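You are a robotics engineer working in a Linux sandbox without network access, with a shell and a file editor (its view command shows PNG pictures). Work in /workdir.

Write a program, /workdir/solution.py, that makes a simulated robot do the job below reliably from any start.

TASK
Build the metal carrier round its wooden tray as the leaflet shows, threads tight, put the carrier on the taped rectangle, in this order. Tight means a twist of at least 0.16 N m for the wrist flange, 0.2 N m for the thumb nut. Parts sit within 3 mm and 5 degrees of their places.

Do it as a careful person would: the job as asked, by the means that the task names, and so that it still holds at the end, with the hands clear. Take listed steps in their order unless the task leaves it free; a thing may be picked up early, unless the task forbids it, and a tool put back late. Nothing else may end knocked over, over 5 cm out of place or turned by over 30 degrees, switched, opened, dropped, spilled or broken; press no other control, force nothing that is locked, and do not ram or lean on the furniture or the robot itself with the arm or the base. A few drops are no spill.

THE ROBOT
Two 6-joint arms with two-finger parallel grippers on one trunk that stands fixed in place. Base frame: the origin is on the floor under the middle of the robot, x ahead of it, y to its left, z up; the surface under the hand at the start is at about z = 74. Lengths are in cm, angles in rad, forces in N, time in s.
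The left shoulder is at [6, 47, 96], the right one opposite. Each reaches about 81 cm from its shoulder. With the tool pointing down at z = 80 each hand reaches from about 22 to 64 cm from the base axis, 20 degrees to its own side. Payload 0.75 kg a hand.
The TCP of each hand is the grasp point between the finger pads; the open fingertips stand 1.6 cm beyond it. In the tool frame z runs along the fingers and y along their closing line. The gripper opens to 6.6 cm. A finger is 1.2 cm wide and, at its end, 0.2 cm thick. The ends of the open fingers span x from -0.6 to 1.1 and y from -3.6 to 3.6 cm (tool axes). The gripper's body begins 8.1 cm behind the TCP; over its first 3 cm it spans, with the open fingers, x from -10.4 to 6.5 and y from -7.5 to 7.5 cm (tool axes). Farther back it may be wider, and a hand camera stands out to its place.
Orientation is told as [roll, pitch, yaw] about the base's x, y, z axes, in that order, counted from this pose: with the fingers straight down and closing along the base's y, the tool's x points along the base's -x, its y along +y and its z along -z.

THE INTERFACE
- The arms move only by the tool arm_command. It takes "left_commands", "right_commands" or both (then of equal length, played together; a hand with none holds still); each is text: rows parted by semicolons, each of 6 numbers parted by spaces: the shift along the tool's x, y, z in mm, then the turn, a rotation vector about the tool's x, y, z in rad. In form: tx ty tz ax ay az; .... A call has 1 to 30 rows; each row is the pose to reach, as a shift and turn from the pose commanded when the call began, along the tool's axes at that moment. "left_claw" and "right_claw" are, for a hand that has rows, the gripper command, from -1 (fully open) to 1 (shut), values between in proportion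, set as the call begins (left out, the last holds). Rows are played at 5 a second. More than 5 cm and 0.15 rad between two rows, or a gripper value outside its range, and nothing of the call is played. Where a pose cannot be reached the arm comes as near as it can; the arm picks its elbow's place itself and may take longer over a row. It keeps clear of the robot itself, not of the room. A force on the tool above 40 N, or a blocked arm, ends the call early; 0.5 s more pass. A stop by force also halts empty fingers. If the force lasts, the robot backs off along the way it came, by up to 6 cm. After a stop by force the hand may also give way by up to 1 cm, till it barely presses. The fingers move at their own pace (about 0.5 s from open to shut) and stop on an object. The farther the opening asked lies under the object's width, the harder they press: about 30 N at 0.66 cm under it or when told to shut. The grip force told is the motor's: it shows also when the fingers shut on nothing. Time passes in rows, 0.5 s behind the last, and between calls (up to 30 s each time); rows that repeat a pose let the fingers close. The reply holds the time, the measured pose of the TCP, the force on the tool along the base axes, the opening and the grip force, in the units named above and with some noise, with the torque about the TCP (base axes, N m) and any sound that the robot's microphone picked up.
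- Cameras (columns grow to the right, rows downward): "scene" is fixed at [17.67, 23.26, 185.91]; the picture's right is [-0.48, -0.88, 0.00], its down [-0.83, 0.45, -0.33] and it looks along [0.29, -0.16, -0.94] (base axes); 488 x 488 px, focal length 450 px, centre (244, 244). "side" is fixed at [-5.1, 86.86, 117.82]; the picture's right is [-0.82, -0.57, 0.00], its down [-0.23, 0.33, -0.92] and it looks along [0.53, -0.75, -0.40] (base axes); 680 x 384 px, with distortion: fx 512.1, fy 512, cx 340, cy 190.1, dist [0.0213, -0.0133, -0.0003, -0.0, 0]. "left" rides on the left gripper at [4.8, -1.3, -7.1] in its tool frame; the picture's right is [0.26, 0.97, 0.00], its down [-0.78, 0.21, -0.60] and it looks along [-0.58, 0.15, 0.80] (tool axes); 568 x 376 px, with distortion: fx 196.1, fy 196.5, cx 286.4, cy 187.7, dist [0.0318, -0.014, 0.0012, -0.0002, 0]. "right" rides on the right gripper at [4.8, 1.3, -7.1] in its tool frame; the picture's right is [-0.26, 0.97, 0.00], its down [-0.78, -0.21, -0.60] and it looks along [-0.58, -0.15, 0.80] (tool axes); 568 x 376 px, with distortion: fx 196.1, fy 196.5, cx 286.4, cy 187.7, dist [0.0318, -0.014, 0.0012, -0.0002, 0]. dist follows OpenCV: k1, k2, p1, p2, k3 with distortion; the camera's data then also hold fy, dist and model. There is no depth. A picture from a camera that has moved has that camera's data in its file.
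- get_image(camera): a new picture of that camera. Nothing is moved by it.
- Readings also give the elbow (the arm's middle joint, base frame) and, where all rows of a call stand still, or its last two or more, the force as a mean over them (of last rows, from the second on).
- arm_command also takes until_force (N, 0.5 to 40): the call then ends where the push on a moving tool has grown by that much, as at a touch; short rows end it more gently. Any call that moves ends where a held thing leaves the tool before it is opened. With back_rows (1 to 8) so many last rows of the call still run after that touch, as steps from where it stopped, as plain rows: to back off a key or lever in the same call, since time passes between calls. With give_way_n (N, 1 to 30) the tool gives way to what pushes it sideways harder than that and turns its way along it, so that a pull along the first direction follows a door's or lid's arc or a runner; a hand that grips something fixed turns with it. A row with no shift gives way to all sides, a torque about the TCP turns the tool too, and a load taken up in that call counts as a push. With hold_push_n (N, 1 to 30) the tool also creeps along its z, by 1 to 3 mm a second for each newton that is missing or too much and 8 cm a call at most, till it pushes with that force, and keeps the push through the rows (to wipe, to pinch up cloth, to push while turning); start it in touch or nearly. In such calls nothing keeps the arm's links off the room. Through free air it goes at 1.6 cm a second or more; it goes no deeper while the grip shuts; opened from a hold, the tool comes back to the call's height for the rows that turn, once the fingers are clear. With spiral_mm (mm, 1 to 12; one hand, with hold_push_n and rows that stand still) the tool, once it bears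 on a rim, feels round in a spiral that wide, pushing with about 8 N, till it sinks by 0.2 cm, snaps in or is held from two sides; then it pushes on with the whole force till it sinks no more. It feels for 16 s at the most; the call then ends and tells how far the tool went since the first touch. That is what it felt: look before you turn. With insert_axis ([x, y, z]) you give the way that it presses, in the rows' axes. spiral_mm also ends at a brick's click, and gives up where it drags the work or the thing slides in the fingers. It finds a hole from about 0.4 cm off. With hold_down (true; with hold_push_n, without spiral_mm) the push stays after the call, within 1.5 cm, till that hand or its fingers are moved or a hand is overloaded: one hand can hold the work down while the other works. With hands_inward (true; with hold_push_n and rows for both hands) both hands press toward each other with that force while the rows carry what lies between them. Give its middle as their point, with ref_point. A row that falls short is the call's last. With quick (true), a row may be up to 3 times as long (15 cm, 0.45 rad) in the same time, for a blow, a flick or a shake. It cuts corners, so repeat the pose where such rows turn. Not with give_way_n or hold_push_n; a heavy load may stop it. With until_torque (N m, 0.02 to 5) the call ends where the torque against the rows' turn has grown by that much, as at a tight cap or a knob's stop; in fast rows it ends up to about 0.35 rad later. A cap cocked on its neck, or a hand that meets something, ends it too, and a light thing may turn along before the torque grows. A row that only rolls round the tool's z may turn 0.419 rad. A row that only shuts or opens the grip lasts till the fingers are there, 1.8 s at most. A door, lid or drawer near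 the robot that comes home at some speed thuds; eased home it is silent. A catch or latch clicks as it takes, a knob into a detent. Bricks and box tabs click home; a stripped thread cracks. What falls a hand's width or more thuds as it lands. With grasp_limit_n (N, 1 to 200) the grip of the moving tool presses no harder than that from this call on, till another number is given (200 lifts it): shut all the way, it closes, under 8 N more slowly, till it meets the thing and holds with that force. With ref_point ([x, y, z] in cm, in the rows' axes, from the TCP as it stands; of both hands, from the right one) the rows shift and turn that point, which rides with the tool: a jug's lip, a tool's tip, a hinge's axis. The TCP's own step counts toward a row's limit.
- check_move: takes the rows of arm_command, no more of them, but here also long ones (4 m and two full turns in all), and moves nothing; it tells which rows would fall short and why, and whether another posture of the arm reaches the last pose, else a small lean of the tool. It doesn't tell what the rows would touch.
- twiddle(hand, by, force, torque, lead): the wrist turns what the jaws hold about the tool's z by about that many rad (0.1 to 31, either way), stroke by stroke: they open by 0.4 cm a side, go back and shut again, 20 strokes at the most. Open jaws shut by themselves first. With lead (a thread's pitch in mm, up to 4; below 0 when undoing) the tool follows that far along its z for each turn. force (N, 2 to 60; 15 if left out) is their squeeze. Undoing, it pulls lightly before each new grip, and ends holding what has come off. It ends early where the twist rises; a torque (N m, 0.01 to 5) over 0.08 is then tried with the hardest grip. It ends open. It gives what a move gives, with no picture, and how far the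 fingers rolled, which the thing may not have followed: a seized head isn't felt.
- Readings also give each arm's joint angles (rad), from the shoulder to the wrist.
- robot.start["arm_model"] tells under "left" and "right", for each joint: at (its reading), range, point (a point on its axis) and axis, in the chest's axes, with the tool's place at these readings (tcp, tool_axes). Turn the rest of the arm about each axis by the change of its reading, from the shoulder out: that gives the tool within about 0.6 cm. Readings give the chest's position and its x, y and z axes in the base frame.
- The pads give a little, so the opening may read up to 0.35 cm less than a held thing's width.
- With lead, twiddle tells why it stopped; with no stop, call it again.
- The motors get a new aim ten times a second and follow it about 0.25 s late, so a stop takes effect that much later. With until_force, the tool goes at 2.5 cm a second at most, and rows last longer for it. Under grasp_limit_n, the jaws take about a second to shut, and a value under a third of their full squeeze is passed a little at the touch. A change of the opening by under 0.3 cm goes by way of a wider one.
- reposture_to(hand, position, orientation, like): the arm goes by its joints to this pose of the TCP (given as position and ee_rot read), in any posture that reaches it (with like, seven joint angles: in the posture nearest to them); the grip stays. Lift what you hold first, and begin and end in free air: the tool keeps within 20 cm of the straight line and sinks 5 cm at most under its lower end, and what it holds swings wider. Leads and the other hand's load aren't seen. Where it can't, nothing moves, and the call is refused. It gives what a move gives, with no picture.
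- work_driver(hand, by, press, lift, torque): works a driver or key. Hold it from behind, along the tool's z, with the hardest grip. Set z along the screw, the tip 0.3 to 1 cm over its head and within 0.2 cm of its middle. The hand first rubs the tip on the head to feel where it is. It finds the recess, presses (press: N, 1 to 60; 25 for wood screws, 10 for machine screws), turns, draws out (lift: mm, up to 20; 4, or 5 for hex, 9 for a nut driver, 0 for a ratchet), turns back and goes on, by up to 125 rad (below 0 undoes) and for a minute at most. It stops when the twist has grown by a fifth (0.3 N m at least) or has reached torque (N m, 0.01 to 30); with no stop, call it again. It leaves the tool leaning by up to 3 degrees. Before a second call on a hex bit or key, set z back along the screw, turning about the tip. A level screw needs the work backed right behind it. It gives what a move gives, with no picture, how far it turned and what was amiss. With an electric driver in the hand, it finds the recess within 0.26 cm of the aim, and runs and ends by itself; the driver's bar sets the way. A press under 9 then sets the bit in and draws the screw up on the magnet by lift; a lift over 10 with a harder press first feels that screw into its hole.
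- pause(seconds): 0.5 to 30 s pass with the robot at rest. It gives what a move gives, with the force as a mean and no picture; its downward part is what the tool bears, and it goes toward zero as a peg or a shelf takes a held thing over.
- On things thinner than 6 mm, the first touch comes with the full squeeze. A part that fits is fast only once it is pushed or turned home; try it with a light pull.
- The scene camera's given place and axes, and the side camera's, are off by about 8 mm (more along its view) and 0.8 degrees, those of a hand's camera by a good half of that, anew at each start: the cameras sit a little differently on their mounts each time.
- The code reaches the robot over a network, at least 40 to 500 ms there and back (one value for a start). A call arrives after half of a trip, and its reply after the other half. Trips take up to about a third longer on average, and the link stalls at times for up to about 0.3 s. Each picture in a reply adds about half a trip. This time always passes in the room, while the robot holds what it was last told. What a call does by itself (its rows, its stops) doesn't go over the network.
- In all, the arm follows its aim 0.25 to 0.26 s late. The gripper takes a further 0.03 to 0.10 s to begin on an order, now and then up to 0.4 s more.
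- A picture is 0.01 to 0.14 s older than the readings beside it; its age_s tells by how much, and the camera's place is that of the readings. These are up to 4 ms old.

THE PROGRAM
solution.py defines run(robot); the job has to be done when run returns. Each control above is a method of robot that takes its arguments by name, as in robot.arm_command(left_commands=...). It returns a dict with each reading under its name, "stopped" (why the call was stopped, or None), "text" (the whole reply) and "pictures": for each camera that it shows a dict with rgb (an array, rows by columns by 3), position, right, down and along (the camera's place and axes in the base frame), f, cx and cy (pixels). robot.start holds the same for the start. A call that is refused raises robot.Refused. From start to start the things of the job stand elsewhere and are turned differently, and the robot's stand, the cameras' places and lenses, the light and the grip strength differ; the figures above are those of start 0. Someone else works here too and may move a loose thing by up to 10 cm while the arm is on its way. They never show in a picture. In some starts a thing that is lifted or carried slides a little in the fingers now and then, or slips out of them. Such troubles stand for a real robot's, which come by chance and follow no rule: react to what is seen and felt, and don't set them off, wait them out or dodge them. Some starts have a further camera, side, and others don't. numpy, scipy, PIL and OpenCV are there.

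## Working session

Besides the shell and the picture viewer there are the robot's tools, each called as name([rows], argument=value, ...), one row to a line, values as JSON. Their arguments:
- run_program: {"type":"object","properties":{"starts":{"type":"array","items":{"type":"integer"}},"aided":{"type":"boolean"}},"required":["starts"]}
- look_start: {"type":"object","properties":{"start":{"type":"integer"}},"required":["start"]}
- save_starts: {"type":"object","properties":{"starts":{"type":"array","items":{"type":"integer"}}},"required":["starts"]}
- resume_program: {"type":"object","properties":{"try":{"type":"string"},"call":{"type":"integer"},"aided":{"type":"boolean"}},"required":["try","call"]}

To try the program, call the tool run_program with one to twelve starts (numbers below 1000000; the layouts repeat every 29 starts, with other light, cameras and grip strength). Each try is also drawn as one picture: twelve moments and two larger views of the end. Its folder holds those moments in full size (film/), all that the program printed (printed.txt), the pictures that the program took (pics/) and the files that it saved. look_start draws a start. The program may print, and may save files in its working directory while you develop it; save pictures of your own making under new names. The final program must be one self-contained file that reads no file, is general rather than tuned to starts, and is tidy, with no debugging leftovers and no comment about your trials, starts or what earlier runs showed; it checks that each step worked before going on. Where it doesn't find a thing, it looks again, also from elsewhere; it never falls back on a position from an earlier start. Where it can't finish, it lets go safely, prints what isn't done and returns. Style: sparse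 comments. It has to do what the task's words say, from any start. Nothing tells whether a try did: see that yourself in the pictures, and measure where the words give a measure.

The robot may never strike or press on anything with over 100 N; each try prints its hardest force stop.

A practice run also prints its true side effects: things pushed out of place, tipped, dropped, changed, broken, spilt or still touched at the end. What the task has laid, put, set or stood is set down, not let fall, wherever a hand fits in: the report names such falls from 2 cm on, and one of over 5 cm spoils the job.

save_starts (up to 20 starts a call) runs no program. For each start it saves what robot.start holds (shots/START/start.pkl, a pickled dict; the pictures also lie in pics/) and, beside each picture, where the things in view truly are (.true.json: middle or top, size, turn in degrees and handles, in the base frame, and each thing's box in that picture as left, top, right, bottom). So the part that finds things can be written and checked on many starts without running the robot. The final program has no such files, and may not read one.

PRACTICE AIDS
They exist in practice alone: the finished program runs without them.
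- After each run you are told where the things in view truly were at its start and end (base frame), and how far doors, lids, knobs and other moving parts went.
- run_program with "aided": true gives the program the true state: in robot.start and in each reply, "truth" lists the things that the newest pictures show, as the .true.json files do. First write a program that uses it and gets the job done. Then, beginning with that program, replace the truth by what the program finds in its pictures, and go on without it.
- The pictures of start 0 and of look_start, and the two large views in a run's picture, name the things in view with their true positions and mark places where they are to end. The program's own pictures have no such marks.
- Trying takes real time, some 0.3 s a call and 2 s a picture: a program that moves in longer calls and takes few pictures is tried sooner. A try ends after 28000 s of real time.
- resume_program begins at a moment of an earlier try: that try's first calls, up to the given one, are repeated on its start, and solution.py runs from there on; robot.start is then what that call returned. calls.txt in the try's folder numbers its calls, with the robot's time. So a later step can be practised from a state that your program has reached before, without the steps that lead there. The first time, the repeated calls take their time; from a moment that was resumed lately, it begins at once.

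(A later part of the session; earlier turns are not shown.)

```bash
cd /workdir; cat src/a_geom.py src/b_shape.py src/c_parts.py
```

```text
"""Builds the cartridge carrier as its leaflet shows and puts it on the taped rectangle."""
import functools
import itertools

import cv2
import numpy as np
from scipy.sparse.csgraph import dijkstra
from scipy.spatial import ConvexHull
from scipy.spatial.transform import Rotation

TABLE = 74.0
I3 = np.eye(3)
EX, EY, EZ = I3
DOWN = np.diag([-1.0, 1.0, -1.0])
PI = np.pi
norm = np.linalg.norm
rng = np.random.default_rng(0)


class Trouble(Exception):
    """A step did not work out."""


# ---------------------------------------------------------------- geometry

def vec(*a):
    return np.array(a, float)


def grid(*axes):
    return np.stack(np.meshgrid(*axes, indexing="ij"), -1).reshape(-1, len(axes)).astype(float)


def unit(v):
    return v / (norm(v, axis=-1, keepdims=True) + 1e-12)


def wrap(a, period=2 * PI):
    return (a + period / 2) % period - period / 2


CROSS = np.array([np.cross(e, I3).T for e in I3])


def skew(v):
    return (v @ CROSS.reshape(3, 9)).reshape(v.shape + (3,))


def exp(w):
    w = np.asarray(w, float)
    a = np.sqrt((w * w).sum(-1))[..., None, None] + 1e-12
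    K = skew(w) / a
    return I3 + np.sin(a) * K + (1 - np.cos(a)) * K @ K


def log(R):
    return Rotation.from_matrix(R).as_rotvec()


def turn(axis, a):
    a = np.asarray(a, float)[..., None, None]
    return I3 + np.sin(a) * CROSS[axis] + (1 - np.cos(a)) * (CROSS[axis] @ CROSS[axis])


Rx, Ry, Rz = (functools.partial(turn, axis) for axis in range(3))


class Pose:
    """A place with a rotation, or an array of them."""

    def __init__(self, p=(0, 0, 0), R=I3):
        self.p, self.R = np.asarray(p, float), np.asarray(R, float)
        if self.p.shape[:-1] != self.R.shape[:-2]:
            shape = np.broadcast_shapes(self.p.shape[:-1], self.R.shape[:-2])
            self.p, self.R = np.broadcast_to(self.p, shape + (3,)), np.broadcast_to(self.R, shape + (3, 3))

    def __matmul__(self, o):
        return Pose(self.p + (self.R @ o.p[..., None])[..., 0], self.R @ o.R)

    def __call__(self, pts):
        pts = np.asarray(pts, float)
        return self.R @ pts + self.p if pts.ndim == 1 else pts @ self.R.swapaxes(-1, -2) + self.p[..., None, :]

    def __getitem__(self, i):
        return Pose(self.p[i], self.R[i])

    @property
    def inv(self):
        back = self.R.swapaxes(-1, -2)
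        return Pose(-(back @ self.p[..., None])[..., 0], back)

    @property
    def yaw(self):
        return np.arctan2(self.R[..., 1, 0], self.R[..., 0, 0])

    def shifted(self, d):
        return Pose(self.p + d, self.R)

    def nudged(self, x):
        """Shifted by x[:3] and turned about its own origin by x[3:], in the outer axes."""
        return Pose(self.p + x[..., :3], exp(x[..., 3:]) @ self.R)

    def minus(self, o):
        return np.concatenate([self.p - o.p, log(self.R @ o.R.swapaxes(-1, -2))], -1)


def flat(x, y, yaw=0.0, z=TABLE):
    return Pose(np.stack(np.broadcast_arrays(x, y, z), -1), Rz(yaw))


def both(R):
    """The rotation R for shifts and turns together."""
    return np.kron(np.eye(2), R)


def spread(*sigmas):
    return np.diag(np.square(sigmas))


# ---------------------------------------------------------------- kinematics

SHOULDER = {"left": vec(6, 47, 96), "right": vec(6, -47, 96)}
SIGN = {"left": -1, "right": 1}
UPPER, CRANK, FORE, WRIST = 30.59, 0.196, 30.0, 19.98


def chain(hand, q):
    """Tool pose, and each joint's axis and place, for six joint angles."""
    s, q = SIGN[hand], np.moveaxis(q, -1, 0)
    R1 = Rz(s * q[0])
    R2 = R1 @ Ry(q[1] + CRANK)
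    elbow = SHOULDER[hand] + UPPER * R2[..., 2]
    R3 = R2 @ Ry(q[2] - CRANK)
    wrist = elbow + FORE * R3[..., 2]
    R4 = R3 @ Rz(s * q[3])
    R6 = R4 @ Ry(q[4]) @ Rz(s * q[5])
    shoulder = SHOULDER[hand] + 0 * elbow
    axes = np.stack([s * R1[..., 2], R1[..., 1], R1[..., 1], s * R3[..., 2], R4[..., 1], s * R6[..., 2]], -2)
    return Pose(wrist + WRIST * R6[..., 2], R6), axes, np.stack([shoulder, shoulder, elbow, wrist, wrist, wrist], -2)


def stretch(hand, T):
    return norm(T.p - WRIST * T.R[..., 2] - SHOULDER[hand], axis=-1)


def joints(hand, T):
    s = SIGN[hand]
    x, y, z = np.moveaxis(T.p - WRIST * T.R[..., 2] - SHOULDER[hand], -1, 0)
    bend = np.arccos(np.clip((x * x + y * y + z * z - UPPER ** 2 - FORE ** 2) / (2 * UPPER * FORE), -1, 1))
    az = np.arctan2(y, x)
    up = np.arctan2(np.hypot(x, y), z) - np.arctan2(FORE * np.sin(bend), UPPER + FORE * np.cos(bend))
    M = (Rz(az) @ Ry(up + bend)).swapaxes(-1, -2) @ T.R
    return np.stack([s * az, up - CRANK, bend + CRANK, s * np.arctan2(M[..., 1, 2], M[..., 0, 2]),
                     np.arccos(np.clip(M[..., 2, 2], -1, 1)), s * np.arctan2(M[..., 2, 1], -M[..., 2, 0])], -1)


# ---------------------------------------------------------------- shapes

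GROUND, WARM, RED, BLUE, GREY, WHITE, DARK, TAPE, OTHER = range(9)
SIDES = (-1, 1)


def circle(c, r, n, axis=EZ):
    u = unit(np.cross(axis, EY if abs(axis[1]) < 0.9 else EX))
    t = np.arange(n)[:, None] * 2 * PI / n
    return np.asarray(c, float) + r * (np.cos(t) * u + np.sin(t) * np.cross(axis, u))


def oblong(x, y, z):
    return np.array([(-x, -y, z), (x, -y, z), (x, y, z), (-x, y, z)], float)


class Shape:
    """A rigid thing: edges and colours for the cameras, solids that hide things, boxes to keep clear of."""
    FACES = 12

    def __init__(self):
        self.lines, self.cones, self.cache = [], [], {}
        self.solids, self.boxes, self.spots = np.zeros((0, self.FACES, 4)), np.zeros((0, 2, 3)), np.zeros((0, 5))

    def line(self, a, b, w=1.0, n1=(0, 0, 0), n2=(0, 0, 0)):
        self.lines.append(np.r_[a, b, n1, n2, w].astype(float))

    def loop(self, pts, w=1.0, normal=(0, 0, 0)):
        for a, b in zip(pts, np.roll(pts, -1, 0)):
            self.line(a, b, w, normal, normal)

    def ring(self, c, r, w=1.0, axis=EZ):
        self.loop(circle(c, r * 1.006, 20, axis), w)

    def solid(self, pts, w=0.0):
        pts = np.asarray(pts, float)
        eq = ConvexHull(pts).equations
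        eq = eq[np.unique(eq.round(4) + 0.0, axis=0, return_index=True)[1]]
        self.solids = np.r_[self.solids, [np.r_[eq, np.tile([0, 0, 0, -1.0], (self.FACES - len(eq), 1))]]]
        on = np.abs(pts @ eq[:, :3].T + eq[:, 3]) < 1e-3
        for i, j in itertools.combinations(range(len(pts)), 2) if w else ():
            faces = np.flatnonzero(on[i] & on[j])
            if len(faces) == 2:
                self.line(pts[i], pts[j], w, eq[faces[0], :3], eq[faces[1], :3])

    def block(self, x, y, z, w=1.0):
        self.solid(grid(x, y, z), w)

    def cone(self, a, b, ra, rb=None, w=1.0, ends=(0, 0)):
        a, b, rb = vec(*a), vec(*b), rb or ra
        axis = unit(b - a)
        self.solid(np.r_[circle(a, ra * 0.98, 10, axis), circle(b, rb * 0.98, 10, axis)])
        self.cones.append((a, b, ra, rb, w))
        for c, r, e in ((a, ra, ends[0]), (b, rb, ends[1])):
            if e:
                self.ring(c, r, e, axis)

    def post(self, x, z, r, w=1.0, ends=(0, 1)):
        self.cone((x, 0, z[0]), (x, 0, z[1]), r, r, w, ends)

    def bulk(self, x, y, z):
        ends = np.c_[x, y, z]
        self.boxes = np.r_[self.boxes, [[ends.mean(0), np.abs(ends[1] - ends[0]) / 2]]]

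    def paint(self, pts, colour, w=1.0):
        pts = np.asarray(pts, float).reshape(-1, 3)
        self.spots = np.r_[self.spots, np.c_[pts, np.tile([colour, w / len(pts)], (len(pts), 1))]]

    def add(self, other, at):
        """Takes in another shape that stands at a pose within this one."""
        self.lines += [np.r_[at(L[:3]), at(L[3:6]), at.R @ L[6:9], at.R @ L[9:12], L[12]] for L in other.lines]
        self.cones += [(at(a), at(b), *rest) for a, b, *rest in other.cones]
        faces = other.solids[..., :3] @ at.R.T
        self.solids = np.r_[self.solids, np.dstack([faces, other.solids[..., 3] - faces @ at.p])]
        self.spots = np.r_[self.spots, np.c_[at(other.spots[:, :3]), other.spots[:, 3:] * (1, 0.2)]]
        return self

    def edges(self, eye, step):
        """Points, directions and weights of the edges that face the eye."""
        if step not in self.cache:
            out = [np.zeros((0, 13))]
            for L in self.lines:
                d = L[3:6] - L[:3]
                n = max(1, int(round(norm(d) / step)))
                rest = np.r_[unit(d), L[6:12], L[12] * min(1.0, norm(d) / n / step)]
                out.append(np.c_[L[:3] + (np.arange(n)[:, None] + 0.5) / n * d, np.tile(rest, (n, 1))])
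            self.cache[step] = np.vstack(out)
        E = self.cache[step]
        f1, f2 = (np.sum((eye - E[:, :3]) * E[:, i:i + 3], 1) for i in (6, 9))
        crease = (np.minimum(f1, f2) > 0) & (np.abs(f1 - f2) > 1e-9)
        out = [np.c_[E[:, :6], E[:, 12] * np.where(crease, 0.6, 1)][np.maximum(f1, f2) >= 0]]
        for a, b, ra, rb, w in self.cones:
            axis, length = unit(b - a), norm(b - a)
            along = (eye - a) @ axis
            off = eye - a - along * axis
            c = (ra + (rb - ra) * along / length) / (norm(off) + 1e-9)
            if w and abs(c) < 0.95:
                n = max(1, int(round(length / step)))
                t = (np.arange(n)[:, None] + 0.5) / n
                for s in SIDES:
                    r = c * unit(off) + s * np.sqrt(1 - c * c) * skew(axis) @ unit(off)
                    d = b + rb * r - a - ra * r
                    rest = np.r_[unit(d), w * min(1.0, length / n / step)]
                    out.append(np.c_[a + ra * r + t * d, np.tile(rest, (n, 1))])
        return np.vstack(out)

    def hides(self, eye, pts, margin):
        """Which points lie behind or inside this shape, seen from the eye."""
        S = self.solids.astype(np.float32)
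        at_eye = (S[:, :, :3] @ eye + S[:, :, 3] - margin).astype(np.float32)
        rate = S[:, :, :3] @ (pts - eye).T.astype(np.float32)
        rate[np.abs(rate) < 1e-7] = 1e-7
        t = -at_eye[:, :, None] / rate
        enter, leave = np.where(rate < 0, t, 0).max(1), np.where(rate > 0, t, 1).min(1)
        return (np.minimum(leave, 1) > np.maximum(enter, 0)).any(0)

    def balls(self):
        """Centres and radii of balls that cover the boxes."""
        if "balls" not in self.cache:
            out = []
            for middle, half in self.boxes:
                r = np.clip(half.min(), 0.15, 1.5)
                span = np.maximum(half - r, 0)
                pts = middle + grid(*(np.linspace(-s, s, 1 + int(np.ceil(2 * s / 2.2))) for s in span))
                out.append(np.c_[pts, np.full(len(pts), r)])
            self.cache["balls"] = np.vstack(out)
        return self.cache["balls"]


ROD, ROD_TOP, SLOT, HANDLE, HANDLE_Z, FRAME = 9.7, 17.8, 8.1, 12.9, 5.4, 0.3
PITCH, NIPPLE = 3.4, 5.58


def carrier_shape(x=10.6, y=9.37, win_x=5.55, win_y=7.85, ear_x=13.6, ear_y=4.45, post=3.8, bar=0.56, rod=0.29,
                  stop=1.35, tab=0.65, jaw=2.35, gap=0.22, flare=0.38, cheek=0.6):
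    S = Shape()
    S.block((-4, 4), (-10.8, -y), (0, tab))
    S.bulk((-x, x), (-10.8, y), (0, FRAME))
    for s in SIDES:
        for xs, ys in (((s * win_x, s * x), (-y, y)), ((-win_x, win_x), (s * win_y, s * y)),
                       ((s * x, s * ear_x), (-ear_y, ear_y))):
            S.loop(grid(xs, ys, [FRAME])[[0, 1, 3, 2]])
        S.block((-3, 3), (s * 9.1, s * 9.35), (FRAME, stop))
        S.post(s * ROD, (FRAME, ROD_TOP - 0.2), rod, ends=(0.5, 0))
        S.cone((s * ROD, 0, ROD_TOP - 0.2), (s * ROD, 0, ROD_TOP), rod, 0.2, ends=(0, 1))
        S.cone((s * HANDLE, 0.8 - post, HANDLE_Z), (s * HANDLE, post - 0.8, HANDLE_Z), bar)
        S.bulk((-3, 3), (s * 9.1, s * 9.35), (0, stop))
        S.bulk((s * ROD - 0.3, s * ROD + 0.3), (-0.3, 0.3), (0, ROD_TOP))
        S.bulk((s * HANDLE - 0.6, s * HANDLE + 0.6), (-4.4, 4.4), (0, HANDLE_Z + 0.6))
        for t in SIDES:
            S.cone((s * HANDLE, t * post, 0.8), (s * HANDLE, t * post, HANDLE_Z - 0.8), bar)
            S.bulk((s * SLOT - cheek, s * SLOT + cheek), (t * 4.6, t * 7.1), (0, jaw))
            for k in SIDES:
                S.solid([(s * SLOT + k * dx, t * dy, z) for dy in (4.6, 7.0)
                         for dx, z in ((gap, FRAME), (cheek, FRAME), (flare, jaw), (cheek, jaw))], 1)
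    S.paint(grid((-3, -1.5, 0, 1.5, 3), [-10.1], [tab]), RED, 1.5)
    S.paint(grid((-9.5, -6.6, 6.6, 9.5), (-8, -3, 3, 8), [FRAME]), GREY, 1.5)
    S.paint(grid((-HANDLE, HANDLE), (-2.5, 0, 2.5), [HANDLE_Z]), DARK, 0.5)
    return S


def tray_shape(x=7.3, y=8.9, z=2.2, wall=0.36, floor=0.55, rib=1.0, rib_half=0.52, rib_x=6.8):
    S = Shape()
    S.block((-x, x), (-y, y), (0, floor), 0)
    S.bulk((-x, x), (-y, y), (0, floor))
    for outline in (oblong(x, y, z), oblong(x - wall, y - wall, z), oblong(x, y, 0)):
        S.loop(outline)
    for s in SIDES:
        for xs, ys in (((s * x, s * (x - wall)), (-y, y)), ((-x, x), (s * y, s * (y - wall)))):
            S.block(xs, ys, (0, z), 0)
            S.bulk(xs, ys, (0, z))
        for middle in (0.5 * s * PITCH, 1.5 * s * PITCH):
            S.block((-rib_x, rib_x), (middle - rib_half, middle + rib_half), (floor, rib))
        S.block((-rib_x, rib_x), (s * (2.5 * PITCH - rib_half), s * (y - wall)), (floor, rib))
    S.paint(grid((-6, -2, 2, 6), (-7.6, -2.5, 2.5, 7.6), [1.5]), WARM, 2)
    S.paint(np.r_[grid((-9, 9), (-6, 0, 6), [0]), grid((-5, 0, 5), (-10.6, 10.6), [0])], GROUND, 0.7)
    return S


def cartridge_shape(base=1.0, shoulder=0.9, neck=0.7, bullet=0.64, x1=1.1, x2=1.9, x3=3.35, r5=0.5, r6=0.1):
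    S = Shape()
    S.cone((-6.8, 0, 0), (x1, 0, 0), base, shoulder, ends=(2, 0))
    S.cone((x1, 0, 0), (x2, 0, 0), shoulder, neck)
    S.cone((x2, 0, 0), (x3, 0, 0), neck, ends=(0, 1.5))
    S.cone((x3, 0, 0), (4.3, 0, 0), bullet)
    S.cone((4.3, 0, 0), (5.5, 0, 0), bullet, r5)
    S.cone((5.5, 0, 0), (6.8, 0, 0), r5, r6, w=2)
    S.bulk((-6.8, 2), (-1, 1), (-1, 1))
    S.bulk((2, 6.8), (-0.6, 0.6), (-0.6, 0.6))
    S.paint(grid((-6, -4, -2, 0, 2, 4, 5), (-0.45, 0.45), [0.3]), WARM)
    return S


def pad_shape(x=7.2, y=8.5, z=1.1, floor=0.4, rib=0.55):
    S = Shape()
    S.block((-x, x), (-y, y), (0, floor))
    S.bulk((-x, x), (-y, y), (0, floor))
    for middle in PITCH * np.arange(-2.5, 3):
        S.block((-x, x), np.clip((middle - rib, middle + rib), -y, y), (floor, z), 0.6)
    S.paint(grid((-5.5, 0, 5.5), PITCH * np.arange(-1.5, 2), [z]), DARK, 1)
    S.paint(grid((-6, -2, 2, 6), (-7.5, -3.4, 0, 3.4, 7.5), [z]), OTHER, 1)
    S.paint(np.r_[grid((-9, 9), (-6, 0, 6), [0]), grid((-5, 0, 5), (-10.3, 10.3), [0])], GROUND, 0.7)
    return S


def plate_shape(x=0.2, y=6.6, z=15.0, shoulder=12.1, tab=4.2, a=3.3, az=11.2, bz=6.9, sill=2.0, c=1.4, cz=5.3,
                d=2.1, e=5.3, f=0.65, fz=6.0):
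    S = Shape()
    for ys, zs in (((-y, y), (0, shoulder)), ((-tab, tab), (shoulder, z))):
        S.block((-x, x), ys, zs, 0)
        S.bulk((-x, x), ys, zs)
    half = [(y, 0), (y, shoulder), (tab, shoulder), (tab, z)]
    outline = half + [(-u, v) for u, v in half[::-1]]
    holes = [[(-a, az), (a, az), (0, bz)], [(-c, sill), (c, sill), (0, cz)]]
    holes += [[(s * d, sill), (s * e, sill), (s * f, fz)] for s in SIDES]
    for s in SIDES:
        S.loop([(s * x, u, v) for u, v in outline])
        for hole in holes:
            S.loop([(s * x, u, v) for u, v in hole], 0.5, s * EX)
    for u, v in outline:
        S.line((-x, u, v), (x, u, v), 2)
    S.paint(grid([0], (-3, 0, 3), [z]), OTHER)
    return S


def rack_shape(x=4.3, y=7.0, z=2.8, board=1.0, slot=2.5, gap=0.25):
    S = Shape()
    S.block((-x, x), (-y, y), (0, board))
    S.bulk((-x, x), (-y, y), (0, z))
    for xs in ((-x, -slot - gap), (gap - slot, slot - gap), (slot + gap, x)):
        S.block(xs, (-y, y), (board, z))
    S.paint(grid((-3.5, 0, 3.5), (-6, -2, 2, 6), [z]), WARM, 2)
    S.paint(np.r_[grid((-6.5, 6.5), (-5, 0, 5), [0]), grid((-3, 3), (-9, 9), [0])], GROUND, 0.7)
    return S


def head_shape(x=10.8, y=2.0, bar=0.5, hole=0.35, body_x=3.58, body_y=1.82, body=3.4, k0=4.52, k1=6.58, ky=1.65,
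               kz=2.9, nut=0.69, nut_z=3.2, nipple=0.34, nipple_z=4.4, stud=0.33, stud_z=4.6):
    S = Shape()
    S.block((-x, x), (-y, y), (0, bar))
    S.block((-body_x, body_x), (-body_y, body_y), (bar, body))
    S.post(0, (body, stud_z), stud, ends=(0.5, 1))
    S.bulk((-x, x), (-y, y), (0, bar))
    S.bulk((-k1, k1), (-body_y, body_y), (0, body))
    for s in SIDES:
        S.ring((s * ROD, 0, bar), hole, 2)
        S.block((s * k0, s * k1), (-ky, ky), (bar, kz))
        S.post(s * NIPPLE, (nut_z, nipple_z), nipple)
        S.ring((s * NIPPLE, 0, nut_z), nut)
    for u in (-NIPPLE, 0, NIPPLE):
        S.bulk((u - 0.35, u + 0.35), (-0.35, 0.35), (body, stud_z))
    S.paint(grid((-NIPPLE, NIPPLE), [0], [nut_z + 0.3]), WARM, 0.6)
    S.paint(grid((-9.5, -8, 8, 9.5), (-1.1, 1.1), [bar]), GREY, 1)
    S.paint(grid((-3, -1, 1, 3), (-1, 1), [body]), OTHER, 1)
    S.paint(np.r_[grid((-8, -3, 3, 8), (-4.5, 4.5), [0]), grid((-12.5, 12.5), [0], [0])], GROUND, 1)
    return S


def round_shape(r, z, colour):
    S = Shape()
    S.bulk((-r, r), (-r, r), (0, z))
    S.paint(circle((0, 0, z), 0.6 * r, 6), colour, 2)
    S.paint(circle((0, 0, z), r + 0.9, 10), GROUND, 1)
    return S


def nut_shape(r=1.27, z=1.5, hole=0.36):
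    S = round_shape(r, z, WARM)
    S.post(0, (0, z), r, ends=(0.7, 1))
    S.ring((0, 0, z), hole, 1.5)
    return S


def flange_shape(r=2.1, z=3.6, under=2.5, stem=1.1):
    S = round_shape(r, z, GREY)
    S.post(0, (under, z), r, 0.6, ends=(0.4, 1))
    S.post(0, (0, under), stem, 0.5, ends=(0.4, 0))
    return S


def coupler_shape(r=0.8, z=2.9, sleeve=1.3, neck=0.66, collar=0.7, under=2.55, hole=0.3):
    S = round_shape(r, z, BLUE)
    S.post(0, (0, sleeve), r, 0.6, ends=(0.6, 0.3))
    S.post(0, (sleeve, under), neck, 0.6, ends=(0, 0))
    S.post(0, (under, z), collar, ends=(1, 1))
    S.ring((0, 0, z), hole)
    return S


def tape_shape(x=16.5, y=12.5, band=1.2):
    S = Shape()
    S.loop(oblong(x, y, 0))
    S.loop(oblong(x - band, y - band, 0))
    corners = oblong(x - band / 2, y - band / 2, 0)
    S.paint(np.linspace(corners, np.roll(corners, 1, 0), 7), TAPE)
    return S


def leaflet_shape(y=21.0, run=15.3, z=25.4):
    S = Shape()
    corners = np.array([(0, -y, 0), (0, y, 0), (run, y, z), (run, -y, z)], float)
    S.loop(corners)
    S.solid(np.r_[corners + 0.1 * EX, [(2 * run, -y, 0), (2 * run, y, 0)]])
    for t in np.arange(0, 1, 0.125):
        S.bulk((t * run, 2 * run), (-y, y), (0, (t + 0.125) * z))
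    rim = corners.mean(0) + (corners - corners.mean(0)) * 0.93
    S.paint(np.linspace(rim, np.roll(rim, 1, 0), 6), WHITE, 2)
    S.paint(grid([-2], np.linspace(-19, 19, 8), [0]), GROUND, 1)
    return S


TIP = vec(0.43, 0, 1.5)


@functools.cache
def finger_shape(width):
    S = Shape()
    for s in SIDES:
        def at(x, z, out=0.0):
            return vec(x, s * (width / 2 + 0.1 - 0.107 * z + out), z)
        S.line(at(0.89, 1.5), at(-0.04, 1.5), 2)
        S.line(at(-0.04, 1.5), at(-2.29, -4.5))
        S.line(at(0.3, -0.21), at(-1.49, -5), 0.6)
        S.line(at(0.3, -0.21), at(1.07, -4.16), 0.6)
        S.line(at(0.89, 1.5, 0.3), at(1.65, -2.35, 1.6))
        S.solid([at(x, z, out) for xs, z, thick in (((-0.04, 0.89), 1.5, 0.3), ((-3.04, 2.8), -6.5, 3.1))
                 for x in xs for out in (0, thick)])
    return S


@functools.cache
def hand_balls(hand, width):
    """Balls that cover the hand in the tool's frame, the fingers first."""
    out = []
    for back in (0.15, 0.55, 1.1, 1.8, 2.7, 3.9, 5.5, 7.3):
        r = 0.15 + 0.17 * back
        for s, x in itertools.product(SIDES, np.linspace(r - 0.04 - 0.375 * back, 0.89 + 0.2 * back - r, 3)):
            out.append((x, s * (width / 2 - 0.06 + 0.107 * back + r), 1.5 - back, r))
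    side = 1.3 * SIGN[hand]
    return np.r_[out, grid((-1.3, 1.3), np.linspace(-6, 6, 7), [-9.2], [1.6]), grid([0], (-2.5, 2.5), [-11.5], [3]),
                 grid((-8.7, -6, -3.5), (-1.2, 1.2), [-11.5], [2.3]), grid([0], [0], (-15, -18, -21), [3.3]),
                 [(5.3, side, -8.3, 1.4), (3.6, side, -9.6, 1.6)]]
```

```bash
cd /workdir; cat src/d_vision.py src/e_world.py
```

```text
# ---------------------------------------------------------------- vision

def ramp(x, a, b):
    return np.clip((x - a) / (b - a), 0, 1)


class View:
    """A picture with its lens; its pose has x to the right, y down and z along the view."""

    def __init__(self, pic):
        self.rgb = np.asarray(pic["rgb"])
        u, _, vt = np.linalg.svd(np.c_[pic["right"], pic["down"], pic["along"]])
        self.told = self.pose = Pose(pic["position"], u @ vt)
        self.f = vec(pic["f"], pic.get("fy", pic["f"]))
        self.c = vec(pic["cx"], pic["cy"]) - 0.5
        self.dist = np.array(pic.get("dist", np.zeros(5)), float)
        self.size = vec(*self.rgb.shape[1::-1])
        self.smooth = cv2.GaussianBlur(self.rgb.astype(np.float32), (0, 0), 0.7)
        r, g, b = cv2.split(self.smooth)
        total = r + g + b + 40
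        self.feat = cv2.merge([np.sqrt(total / 3) / 5, 4 * (2 * g - r - b) / total, 2.5 * (r - b) / total])
        self.maps = {}

    def project(self, P):
        x, y = (P[..., i] / np.maximum(P[..., 2], 0.5) for i in (0, 1))
        k1, k2, p1, p2, _ = self.dist
        r2 = np.minimum(x * x + y * y, 3.5)
        k = 1 + k1 * r2 + k2 * r2 * r2
        return np.stack([x * k + 2 * p1 * x * y + p2 * (r2 + 2 * x * x),
                         y * k + p1 * (r2 + 2 * y * y) + 2 * p2 * x * y], -1) * self.f + self.c

    def inside(self, uv, border=3):
        return np.all((uv > border) & (uv < self.size - 1 - border), -1)

    def pick(self, maps, layer, uv, outside):
        at = np.clip(uv + 0.5, 0, self.size - 1).astype(int)
        return np.where(self.inside(uv, 0), maps[layer, at[..., 1], at[..., 0]], outside)

    def soften(self, name, size):
        """The maps of that name, each spread over so many pixels."""
        if (name, size) not in self.maps:
            disc = cv2.getStructuringElement(cv2.MORPH_ELLIPSE, (2 * int(size / 3) + 1,) * 2)
            self.maps[name, size] = np.array([cv2.GaussianBlur(cv2.dilate(m, disc), (0, 0), 0.35 * size)
                                              for m in getattr(self, name)])
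        return self.maps[name, size]

    def oriented(self):
        """For 12 directions, how much of an edge with that normal lies at each pixel."""
        gx, gy = (cv2.Sobel(self.feat, cv2.CV_32F, i, 1 - i, ksize=3) / 8 for i in (1, 0))
        xx, xy, yy = (sum(cv2.split(m)) for m in (gx * gx, gx * gy, gy * gy))
        length = np.hypot(xx - yy, 2 * xy) + 1e-9
        power, c, s = (xx + yy) / (xx + yy + 0.05 ** 2), (xx - yy) / length / 2, xy / length
        turns = np.arange(12, dtype=np.float32) * np.float32(PI / 6)
        return [power * np.square(np.square(np.square(0.5 + c * np.cos(a) + s * np.sin(a)))) for a in turns]

    def colours(self):
        """How much each pixel has of each colour, with the table's green as the white balance."""
        r, g, b = cv2.split(self.smooth + 5)
        u, v, light = np.log(r / g), np.log(b / g), (r + g + b) / 3
        green = (u < -0.13) & (v < -0.07) & (v > -0.35) & (g > 55)
        level = 105.0
        if green.sum() > 2000:
            u, v, level = u - np.median(u[green]) - 0.25, v - np.median(v[green]) - 0.18, np.median(light[green])
        out = np.zeros((9,) + u.shape, np.float32)
        out[TAPE] = ramp(-v, 0.4, 0.65) * ramp(u, 0.24, 0.14)
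        fringe = ramp(-v, 0.15, 0.25) * ramp(u + 0.4 * v, -0.18, -0.26)
        out[DARK] = ramp(light / level, 0.8, 0.55)
        out[GROUND] = np.maximum(ramp(np.hypot(u + 0.25, v + 0.18), 0.19, 0.09), np.maximum(out[TAPE], fringe))
        out[RED] = ramp(u, 0.3, 0.55) * ramp(v, -0.5, -0.3)
        out[WARM] = ramp(u - v, 0.15, 0.4) * ramp(u, -0.04, 0.1) * (1 - out[RED])
        out[BLUE] = ramp(v - u, 0.2, 0.5)
        out[GREY] = ramp(np.hypot(u, v), 0.26, 0.14) * ramp(light / level, 0.5, 0.7)
        out[WHITE] = out[GREY] * ramp(light / level, 1.1, 1.4)
        out[OTHER] = 1 - out[GROUND]
        return out


def unhidden(view, pts, others):
    """Which points of the camera's frame are in the picture with nothing before them."""
    seen = (pts[:, 2] > 2) & view.inside(view.project(pts))
    for shape, rel, margin in others:
        back = rel.inv
        seen[seen] = ~shape.hides(back.p, back(pts[seen]), margin)
    return seen


def visible(view, shape, rel, others, px=4.0):
    """Place, direction and weight of the edge points that show of a shape at pose rel in the camera's frame."""
    step = 0.1 * 1.5 ** round(np.log(max(px * max(norm(rel.p), 9) / view.f[0], 0.1) / 0.1) / np.log(1.5))
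    E = shape.edges(rel.inv.p, round(step, 3))
    return E[unhidden(view, rel(E[:, :3]), [*others, (shape, rel, -0.02)])]


def normals(view, E, rel):
    P = rel(E[:, :3])
    uv = view.project(P)
    t = (view.project(P + 0.01 * E[:, 3:6] @ rel.R.T) - uv) / 0.01
    w = E[:, 6] * np.minimum(norm(t, axis=1) * P[:, 2] / view.f[0], 1)
    t = unit(t)
    return P, uv, np.c_[-t[:, 1], t[:, 0]], w


def slopes(view, P, n, origin):
    """How far each point moves along its normal in the picture as its body is nudged."""
    uv = view.project(P)
    g = np.stack([np.sum((view.project(P + 0.01 * e) - uv) * n, 1) / 0.01 for e in I3], 1)
    return np.c_[g, np.cross(P - origin, g)]


def matches(view, E, rel, sigma):
    """Soft matches to the picture's edges: residuals in pixels, weights, slopes, and the share matched."""
    P, uv, n, w = normals(view, E, rel)
    reach = int(2.5 * sigma + 2)
    s = np.arange(-reach, reach + 0.01, 0.5)
    at = uv[:, None, None] + s[:, None, None] * n[:, None, None] + vec(-1.5, 0, 1.5)[:, None] * (n[:, ::-1] * (1, -1))[:, None, None]
    at = at.reshape(len(E), -1, 2).astype(np.float32)
    F = cv2.remap(view.feat, at, None, cv2.INTER_LINEAR, borderMode=cv2.BORDER_REPLICATE)
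    F = F.reshape(len(E), len(s), 3, 3).mean(2)
    g = norm(F[:, 2:] - F[:, :-2], axis=2)
    a, b, c = g[:, :-2], g[:, 1:-1], g[:, 2:]
    peak = (b >= a) & (b > c)
    off = s[2:-2] + 0.25 * np.where(peak, (a - c) / np.minimum(a - 2 * b + c, -1e-9), 0)
    p = peak * b ** 2 / (b ** 2 + 0.05 ** 2) * (0.5 + np.minimum(b, 0.4) / 0.8) * np.exp(-0.5 * (off / sigma) ** 2)
    total = p.sum(1)
    share = w @ np.minimum(p.max(1) / 0.5, 1) / (w.sum() + 1e-9)
    return (p * off).sum(1) / (total + 1e-9), w * total / (total + 0.12), slopes(view, P, n, rel.p), share


def tint(view, spots, rels, maps=None):
    """How well the colours of the picture suit the spots, for each of the poses."""
    if not len(spots):
        return np.full(rels.p.shape[:-1], 0.5)
    maps = view.colours if maps is None else maps
    return view.pick(maps, spots[:, 3].astype(int), view.project(rels(spots[:, :3])), 0.4) @ spots[:, 4] / spots[:, 4].sum()


def peaks(points, scores, apart, count):
    """Indices of the best scores that lie apart from each other."""
    out, scores = [], scores.copy()
    while len(out) < count and scores.max() > -np.inf:
        out.append(scores.argmax())
        scores[np.abs(points - points[out[-1]]).max(1) < apart] = -np.inf
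    return out


def rough_poses(view, E, spots, rel, root):
    """Searches the poses that root allows, from coarse to fine; gives the best few, in units of root."""
    E = E[::1 + len(E) // 140]
    P, _, n, w = normals(view, E, rel)
    J = slopes(view, P, n, rel.p) @ root
    power, axes = np.linalg.eigh(2 * J.T @ (J * w[:, None]) / w.sum())
    scale = np.sqrt(np.maximum(power, 1e-6))
    layer = np.round(np.arctan2(n[:, 1], n[:, 0]) * 12 / PI).astype(int) % 12
    kept, reach = np.zeros((1, 6)), 2.6 * scale
    for size, count in ((12, 14), (6, 8), (3, 3)):
        steps = np.floor(reach / size + 0.4)
        if size > 3 and len(kept) * np.prod(2 * np.floor(2 * reach / size + 0.4) + 1) < 5000:
            continue
        stride = size * max(1.0, (len(kept) * np.prod(2 * steps + 1) / 12000) ** 0.3)
        near = grid(*(stride * np.arange(-k, k + 1) for k in np.floor(reach / stride + 0.4)))
        tried = (kept[:, None] + near).reshape(-1, 6)
        Z = (tried / scale) @ axes.T
        rels = rel.nudged(Z @ root.T)
        score = view.pick(view.soften("oriented", size), layer, view.project(rels(E[:, :3])), 0.2) @ w / w.sum()
        score += 0.4 * tint(view, spots, rels) - 0.006 * (Z * Z).sum(1)
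        kept, reach = tried[peaks(tried, score, 1.5 * size, count)], np.minimum(reach, 0.6 * stride)
    return (kept / scale) @ axes.T


class Fit:
    """The pose of a shape in the camera's frame, fitted to the picture from a guess with a covariance."""

    def __init__(self, view, shape, guess, cov, others=()):
        self.rel, self.share, self.tint, self.seen, self.part, self.score = guess, 0.0, 0.0, 0.0, 0.0, -1.0
        E = visible(view, shape, guess, others, 5.0)
        if E[:, 6].sum() < 3:
            return
        root = np.linalg.cholesky(cov)
        spots = shape.spots[unhidden(view, guess(shape.spots[:, :3]), others)]
        tries = [self.refine(view, shape, guess, root, z, others, spots, (2.5, 2, 1.5))
                 for z in rough_poses(view, E, spots, guess, root)]
        z = max(tries, key=lambda t: t[0])[1]
        self.score, z = self.refine(view, shape, guess, root, z, others, spots, (1.2, 1, 1))
        self.off = norm(z)
        E = shape.edges(self.rel.inv.p, 0.506)
        E = E[~shape.hides(self.rel.inv.p, E[:, :3], -0.02)]
        self.part = E[unhidden(view, self.rel(E[:, :3]), others), 6].sum() / (E[:, 6].sum() + 1e-9)

    def refine(self, view, shape, guess, root, z, others, spots, sigmas):
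        self.rel = guess.nudged(root @ z)
        E = visible(view, shape, self.rel, others, 3.5)
        self.seen = E[:, 6].sum()
        if self.seen < 3:
            return -1.0, z
        for sigma in sigmas:
            r, w, J, self.share = matches(view, E, self.rel, sigma)
            w = w * 0.6 / sigma ** 2
            self.info, self.pull = J.T @ (J * w[:, None]), J.T @ (w * r)
            self.at = self.rel
            z = z + np.linalg.solve(root.T @ self.info @ root + np.eye(6), root.T @ self.pull - z)
            self.rel = guess.nudged(root @ z)
        self.tint = float(tint(view, spots, self.rel))
        return self.share + 0.4 * self.tint - 0.006 * z @ z, z


# ---------------------------------------------------------------- things and cameras

def lever(d):
    """How a nudge of one point acts on a point that lies d from it."""
    out = np.eye(6)
    out[:3, 3:] = -skew(d)
    return out


class Mark:
    """Where a thing stands on the table, for as long as nothing moves it."""
    LOOSE = spread(3, 3, 0.01, 0.001, 0.001, 0.3)

    def __init__(self, pose, shift=0.3, turn=0.03):
        self.first = self.pose = flat(*pose.p[:2], pose.yaw)
        self.cov = spread(shift, shift, 0.01, 0.001, 0.001, turn)


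class Thing:
    """A part; it stands on the table at its mark, or rides on its base (a hand or another thing) at rel."""

    def __init__(self, name, shape, period):
        self.name, self.shape, self.period = name, shape, period
        self.base = self.rel = self.mark = self.play = None
        self.radius = norm(np.abs(shape.boxes).sum(1), axis=1).max() if len(shape.boxes) else 0.0

    @property
    def known(self):
        return self.mark is not None or isinstance(self.base, Arm) or self.base is not None and self.base.known

    @property
    def pose(self):
        return self.mark.pose if self.base is None else self.base.pose @ self.rel

    def stand(self, pose, shift=0.3, turn=0.03):
        self.base, self.mark = None, Mark(pose, shift, turn)

    def ride(self, base, rel, play):
        self.base, self.rel, self.play, self.mark = base, rel, play, None

    def on(self, other):
        return self is other or self.base is other or isinstance(self.base, Thing) and self.base.on(other)


class Eye:
    """The scene camera, with what is known of its errors: x[6:] nudges it."""
    DOUBT = vec(*[1e-3] * 6, 1.0, 1.0, 1.8, 0.012, 0.012, 0.012)

    def __init__(self, name, mount):
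        self.name, self.mount, self.x, self.cov = name, mount, np.zeros(12), spread(*self.DOUBT)

    def angles_of(self, view):
        return np.zeros(6)

    def camera(self, q):
        """The camera's pose, and how each error nudges it."""
        return self.mount.nudged(self.x[6:]), np.c_[np.zeros((6, 6)), np.eye(6)]


class Sighting:
    """What one picture says of a mark, or of the fingers where there is none."""

    def __init__(self, eye, q, mark, fit):
        self.eye, self.q, self.mark = eye, q, mark
        self.rel = fit.at.nudged(np.linalg.solve(fit.info + spread(0.5, 0.5, 0.5, 8, 8, 8), fit.pull))
        arm = lever(self.rel.p)
        noise = arm @ spread(*[0.03] * 3, *[0.0012] * 3) @ arm.T + spread(0.02, 0.02, 0.003 * norm(self.rel.p), *[0.003] * 3)
        self.weight = np.linalg.solve(np.eye(6) + fit.info @ noise, fit.info)

    def terms(self):
        """The miss, and its slopes by the eye's errors and by the mark's pose."""
        cam, J = self.eye.camera(self.q)
        if self.mark is None:
            pose, J[:, :6] = chain(self.eye.name, self.q + self.eye.x[:6])[0], 0
        else:
            pose = self.mark.pose
        into = both(cam.R.T)
        return (cam.inv @ pose).minus(self.rel), -into @ lever(pose.p - cam.p) @ J, into


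def adjust(eyes, sightings, rounds=2):
    """Finds the errors of arms and cameras, and the marks, that agree best with all sightings."""
    marks = list({id(s.mark): s.mark for s in sightings if s.mark}.values())
    ends = np.cumsum([0] + [12] * len(eyes) + [6] * len(marks))
    slot = {id(o): np.arange(a, b) for o, a, b in zip(eyes + marks, ends, ends[1:])}
    prior = 1 / np.concatenate([e.DOUBT ** 2 for e in eyes] + [np.diag(Mark.LOOSE)] * len(marks))
    for again in range(rounds):
        H = np.diag(prior)
        b = -prior * np.concatenate([e.x for e in eyes] + [m.pose.minus(m.first) for m in marks])
        for s in sightings:
            miss, J, by_mark = s.terms()
            at = slot[id(s.eye)]
            if s.mark:
                J, at = np.c_[J, by_mark], np.r_[at, slot[id(s.mark)]]
            s.miss = miss @ s.weight @ miss
            W = s.weight / (1 + s.miss / 15) if again or hasattr(s, "used") else s.weight
            H[np.ix_(at, at)] += J.T @ W @ J
            b[at] -= J.T @ W @ miss
            s.used = True
        cov = np.linalg.inv(H)
        step = cov @ b
        for o in eyes + marks:
            at = slot[id(o)]
            o.cov = cov[np.ix_(at, at)]
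            if o in eyes:
                o.x = o.x + step[at]
            else:
                o.pose = o.pose.nudged(step[at])
```

```bash
cd /workdir; cat src/f_arm.py src/g_plan.py
```

```text
# ---------------------------------------------------------------- the arms

LOW = vec(-1.7, -1.2, 0.55, -1.6, 0.14, -2.93)
HIGH = vec(1.9, 1.15, 2.7, 1.6, 1.95, 2.93)
OPEN = 6.6


class Arm(Eye):
    """An arm with its hand camera; x[:6] are the errors of its joint readings."""
    DOUBT = vec(0.02, 0.03, 0.035, 0.05, 0.05, 0.08, 0.4, 0.4, 0.45, 0.006, 0.006, 0.006)
    STICK = vec(3, 17, 5, 4.5, 5.5, 4.5) / 1000

    def __init__(self, robot, name):
        self.robot, self.name, self.held = robot, name, None
        self.read(robot.start)
        self.aim, self.opening = self.told, self.width
        self.stick, self.sag = self.STICK.copy(), vec(0, -0.004, 0, 0, 0, 0)
        picture = robot.start["pictures"].get(name) or robot.get_image(camera=name)["pictures"][name]
        super().__init__(name, self.told.inv @ View(picture).told)

    def read(self, reply):
        roll, pitch, yaw = reply[self.name + "_ee_rot"]
        self.told = Pose(reply[self.name + "_position"], Rz(yaw) @ Ry(pitch) @ Rx(roll) @ DOWN)
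        self.q, self.width = joints(self.name, self.told), reply[self.name + "_gripper_width"]
        self.force, self.reply = vec(*reply[self.name + "_force"]), reply

    def angles_of(self, view):
        self.q = joints(self.name, view.told @ self.mount.inv)
        return self.q

    def camera(self, q):
        tool, axes, points = chain(self.name, q + self.x[:6])
        cam = tool @ self.mount.nudged(self.x[6:])
        return cam, np.c_[np.c_[np.cross(axes, cam.p - points), axes].T, both(tool.R)]

    @property
    def angles(self):
        return self.q + self.x[:6]

    @property
    def pose(self):
        return chain(self.name, self.angles)[0]

    def strain(self, T):
        """How awkward these tool poses are for the arm; infinite where it cannot take them."""
        q = joints(self.name, T) - self.x[:6]
        reach = np.maximum(stretch(self.name, T), stretch(self.name, chain(self.name, q)[0]))
        cost = (np.maximum(reach - 52, 0) / 4) ** 2 + (np.maximum(0.6 - q[..., 4], 0) / 0.35) ** 2
        cost += 0.5 * q[..., 3] ** 2 + (np.maximum(np.abs(q[..., 5]) - 2.4, 0) / 0.6) ** 2
        return np.where(np.all((q > LOW) & (q < HIGH), -1) & (reach < 59.3), cost, np.inf)

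    def play(self, aims, opening=None, **options):
        """Sends aims, as the motors read them; tells whether all of them were played."""
        if opening is not None:
            self.opening = opening
            options[self.name + "_claw"] = float(np.clip(1 - 2 * opening / OPEN, -1, 1))
        for i in range(0, len(aims.p), 30):
            rel = self.aim.inv @ aims[i:i + 30]
            rows = ";".join(" ".join(f"{v:.5f}" for v in row) for row in np.c_[10 * rel.p, log(rel.R)])
            self.read(self.robot.arm_command(**{self.name + "_commands": rows}, **options))
            if any(words in self.reply["text"] for words in ("now the measured", "out of reach")):
                self.aim = self.told
                return False
            self.aim = aims[i:i + 30][-1]
        return True

    def follow(self, legs, step=3.2, learn=True, **options):
        """Goes along runs of joint angles, each joint's aim leading by what it takes to move it."""
        rows, last = [], joints(self.name, self.aim)
        for leg in legs:
            way = np.diff(leg, axis=0)
            way = np.sign(way) * (np.abs(way) * len(way) > 0.0008)
            aims = np.r_[[last], leg[1:] - self.x[:6] + self.sag + way * self.stick]
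            aims[:, 2] = np.maximum(aims[:, 2], 0.5)
            T = chain(self.name, aims)[0]
            d = T[1:].minus(T[:-1])
            pace = np.max([norm(d[:, :3], axis=1) / step, norm(d[:, 3:], axis=1) / min(0.135, 0.07 * step),
                           np.abs(np.diff(aims[:, :3], axis=0)).max(1) / min(0.1, 0.035 * step)], 0)
            s = np.r_[0, np.cumsum(pace + 1e-9)]
            n = int(s[-1]) + 1
            marks = np.linspace(0, s[-1], n + 1)[1:]
            if n > 2:
                marks = np.interp(np.r_[np.arange(0.5, n), n], np.arange(n + 1), np.r_[0, marks])
            rows += [[np.interp(m, s, column) for column in aims.T] for m in marks]
            last = aims[-1]
        done = self.play(chain(self.name, np.array(rows + rows[-1:] * (n > 4)))[0], **options)
        if done and learn:
            miss = np.clip(leg[-1] - self.angles, -0.012, 0.012)
            self.sag += 0.3 * miss * np.abs(way[-1])
            self.stick = np.clip(self.stick + 0.2 * miss * way[-1], 0.6 * self.STICK, 1.7 * self.STICK)
        return done

    def straight(self, goal, start=None):
        start = start or self.pose
        d = goal.minus(start)
        count = 2 + int(norm(d[:3]) / 0.4 + norm(d[3:]) / 0.03)
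        return joints(self.name, start.nudged(np.linspace(0, 1, count)[:, None] * d))

    def line(self, goal, step=1.5, **options):
        return self.follow([self.straight(goal)], step, **options)

    def settle(self, goal, points=(TIP,), within=0.07, height=0.15, tries=5):
        """Corrects the pose till the given points of the tool are where the goal has them."""
        target = joints(self.name, goal)
        for i in range(tries + 1):
            miss = self.pose(points) - goal(points)
            if norm(miss[:, :2], axis=1).max() < within and np.abs(miss[:, 2]).max() < height:
                return True
            if i < tries:
                error = target - self.angles
                self.follow([np.array([self.angles, self.angles + error * (np.abs(error) > 0.0009)])], 1.5)
        return False

    def jaws(self, opening, rows=3, **options):
        """Sets the fingers while each joint rests in the middle of its friction."""
        return self.play(chain(self.name, np.tile(self.q + self.sag, (rows, 1)))[0], opening, **options)


# ---------------------------------------------------------------- keeping clear

def box_gaps(boxes, centres, radii):
    """The least gap between balls (last two axes) and boxes given as (rotations, middles, half sizes)."""
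    R, middle, half = boxes
    flat_centres = centres.reshape(-1, 3)
    lo, hi = flat_centres.min(0) - 7, flat_centres.max(0) + 7
    extent = (np.abs(R) @ half[..., None])[..., 0]
    near = np.all((middle + extent > lo) & (middle - extent < hi), 1)
    if not near.any():
        return np.full(centres.shape[:-2], 9.0)
    R, middle, half = (a[near].astype(np.float32) for a in boxes)
    local = flat_centres.astype(np.float32) @ R.transpose(1, 2, 0).reshape(3, -1)
    d = np.abs(local.reshape(-1, 3, len(R)) - np.einsum("bi,bij->jb", middle, R)) - half.T
    gap = np.sqrt(np.square(np.maximum(d, 0)).sum(1)) + np.minimum(d.max(1), 0)
    return (gap.min(1).reshape(centres.shape[:-1]) - radii).min(-1)


def boxes_of(placed):
    """The boxes of (shape, pose) pairs."""
    placed = [(s.boxes, T) for s, T in placed if len(s.boxes)]
    return (np.concatenate([np.zeros((0, 3, 3))] + [np.tile(T.R, (len(b), 1, 1)) for b, T in placed]),
            np.concatenate([np.zeros((0, 3))] + [T(b[:, 0]) for b, T in placed]),
            np.concatenate([np.zeros((0, 3))] + [b[:, 1] for b, T in placed]))


def arm_balls(hand, q, width, load=()):
    """Centres and radii of the balls that cover forearm, hand and load at these joint angles."""
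    balls = np.vstack([hand_balls(hand, round(width, 1)), *load])
    tool, _, points = chain(hand, q)
    elbow, wrist = points[..., 2:3, :], points[..., 3:4, :]
    fore = wrist + vec(0.15, 0.35, 0.55, 0.8)[:, None] * (elbow - wrist)
    return np.concatenate([tool(balls[:, :3]), fore], -2), np.r_[balls[:, 3], [3.6] * 4]


def stand_shape():
    S = Shape()
    S.bulk((-30, 17.5), (-65, 65), (40, 84))
    for s in SIDES:
        S.bulk((-4, 15), (s * 37, s * 57), (84, 100))
    return S


def route(start, goal, room, margin):
    """Joint angles to go by from start to goal; room(q) gives the gap to everything."""
    weights = vec(50, 50, 35, 14, 18, 9)
    ends = np.array([start, goal])
    tight = room(ends) - 0.15

    def clear(q):
        away = norm((q[:, None] - ends) * weights, axis=2)
        return room(q) >= np.minimum((tight + 0.12 * away).min(1), margin)

    def run(a, b):
        return np.linspace(a, b, 3 + int(norm((b - a) * weights) / 1.6))

    for count, wide in ((0, 0), (50, 0.6), (110, 1.0), (220, 1.5)):
        nodes = start + np.clip(rng.uniform(-0.35, 1.35, (count, 1)), 0, 1) * (goal - start)
        d = wide * rng.normal(size=(count, 6)) * (0.15, 0.3, 0.2, 0.1, 0.08, 0.3) * rng.uniform(0.2, 1.3, (count, 1))
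        d[:, 1] = -np.abs(d[:, 1])
        d[:, 4] -= (d[:, 1] + d[:, 2]) * np.cos(nodes[:, 3])
        nodes = np.clip(nodes + d, np.minimum(LOW + 0.1, ends.min(0)), np.maximum(HIGH - 0.1, ends.max(0)))
        nodes = np.r_[ends, nodes[clear(nodes)]] if count else ends
        cost, good = norm((nodes[:, None] - nodes) * weights, axis=2) + 5, set()
        for _ in range(2 + 2 * count):
            before = dijkstra(cost, indices=1, return_predecessors=True)[1]
            if before[0] < 0:
                break
            path = [0]
            while path[-1] != 1:
                path.append(before[path[-1]])
            for a, b in zip(path, path[1:]):
                if (a, b) not in good and not clear(run(nodes[a], nodes[b])).all():
                    cost[a, b] = cost[b, a] = 0
                    break
                good.add((a, b))
            else:
                return [run(nodes[a], nodes[b]) for a, b in zip(path, path[1:])]
    return None
```

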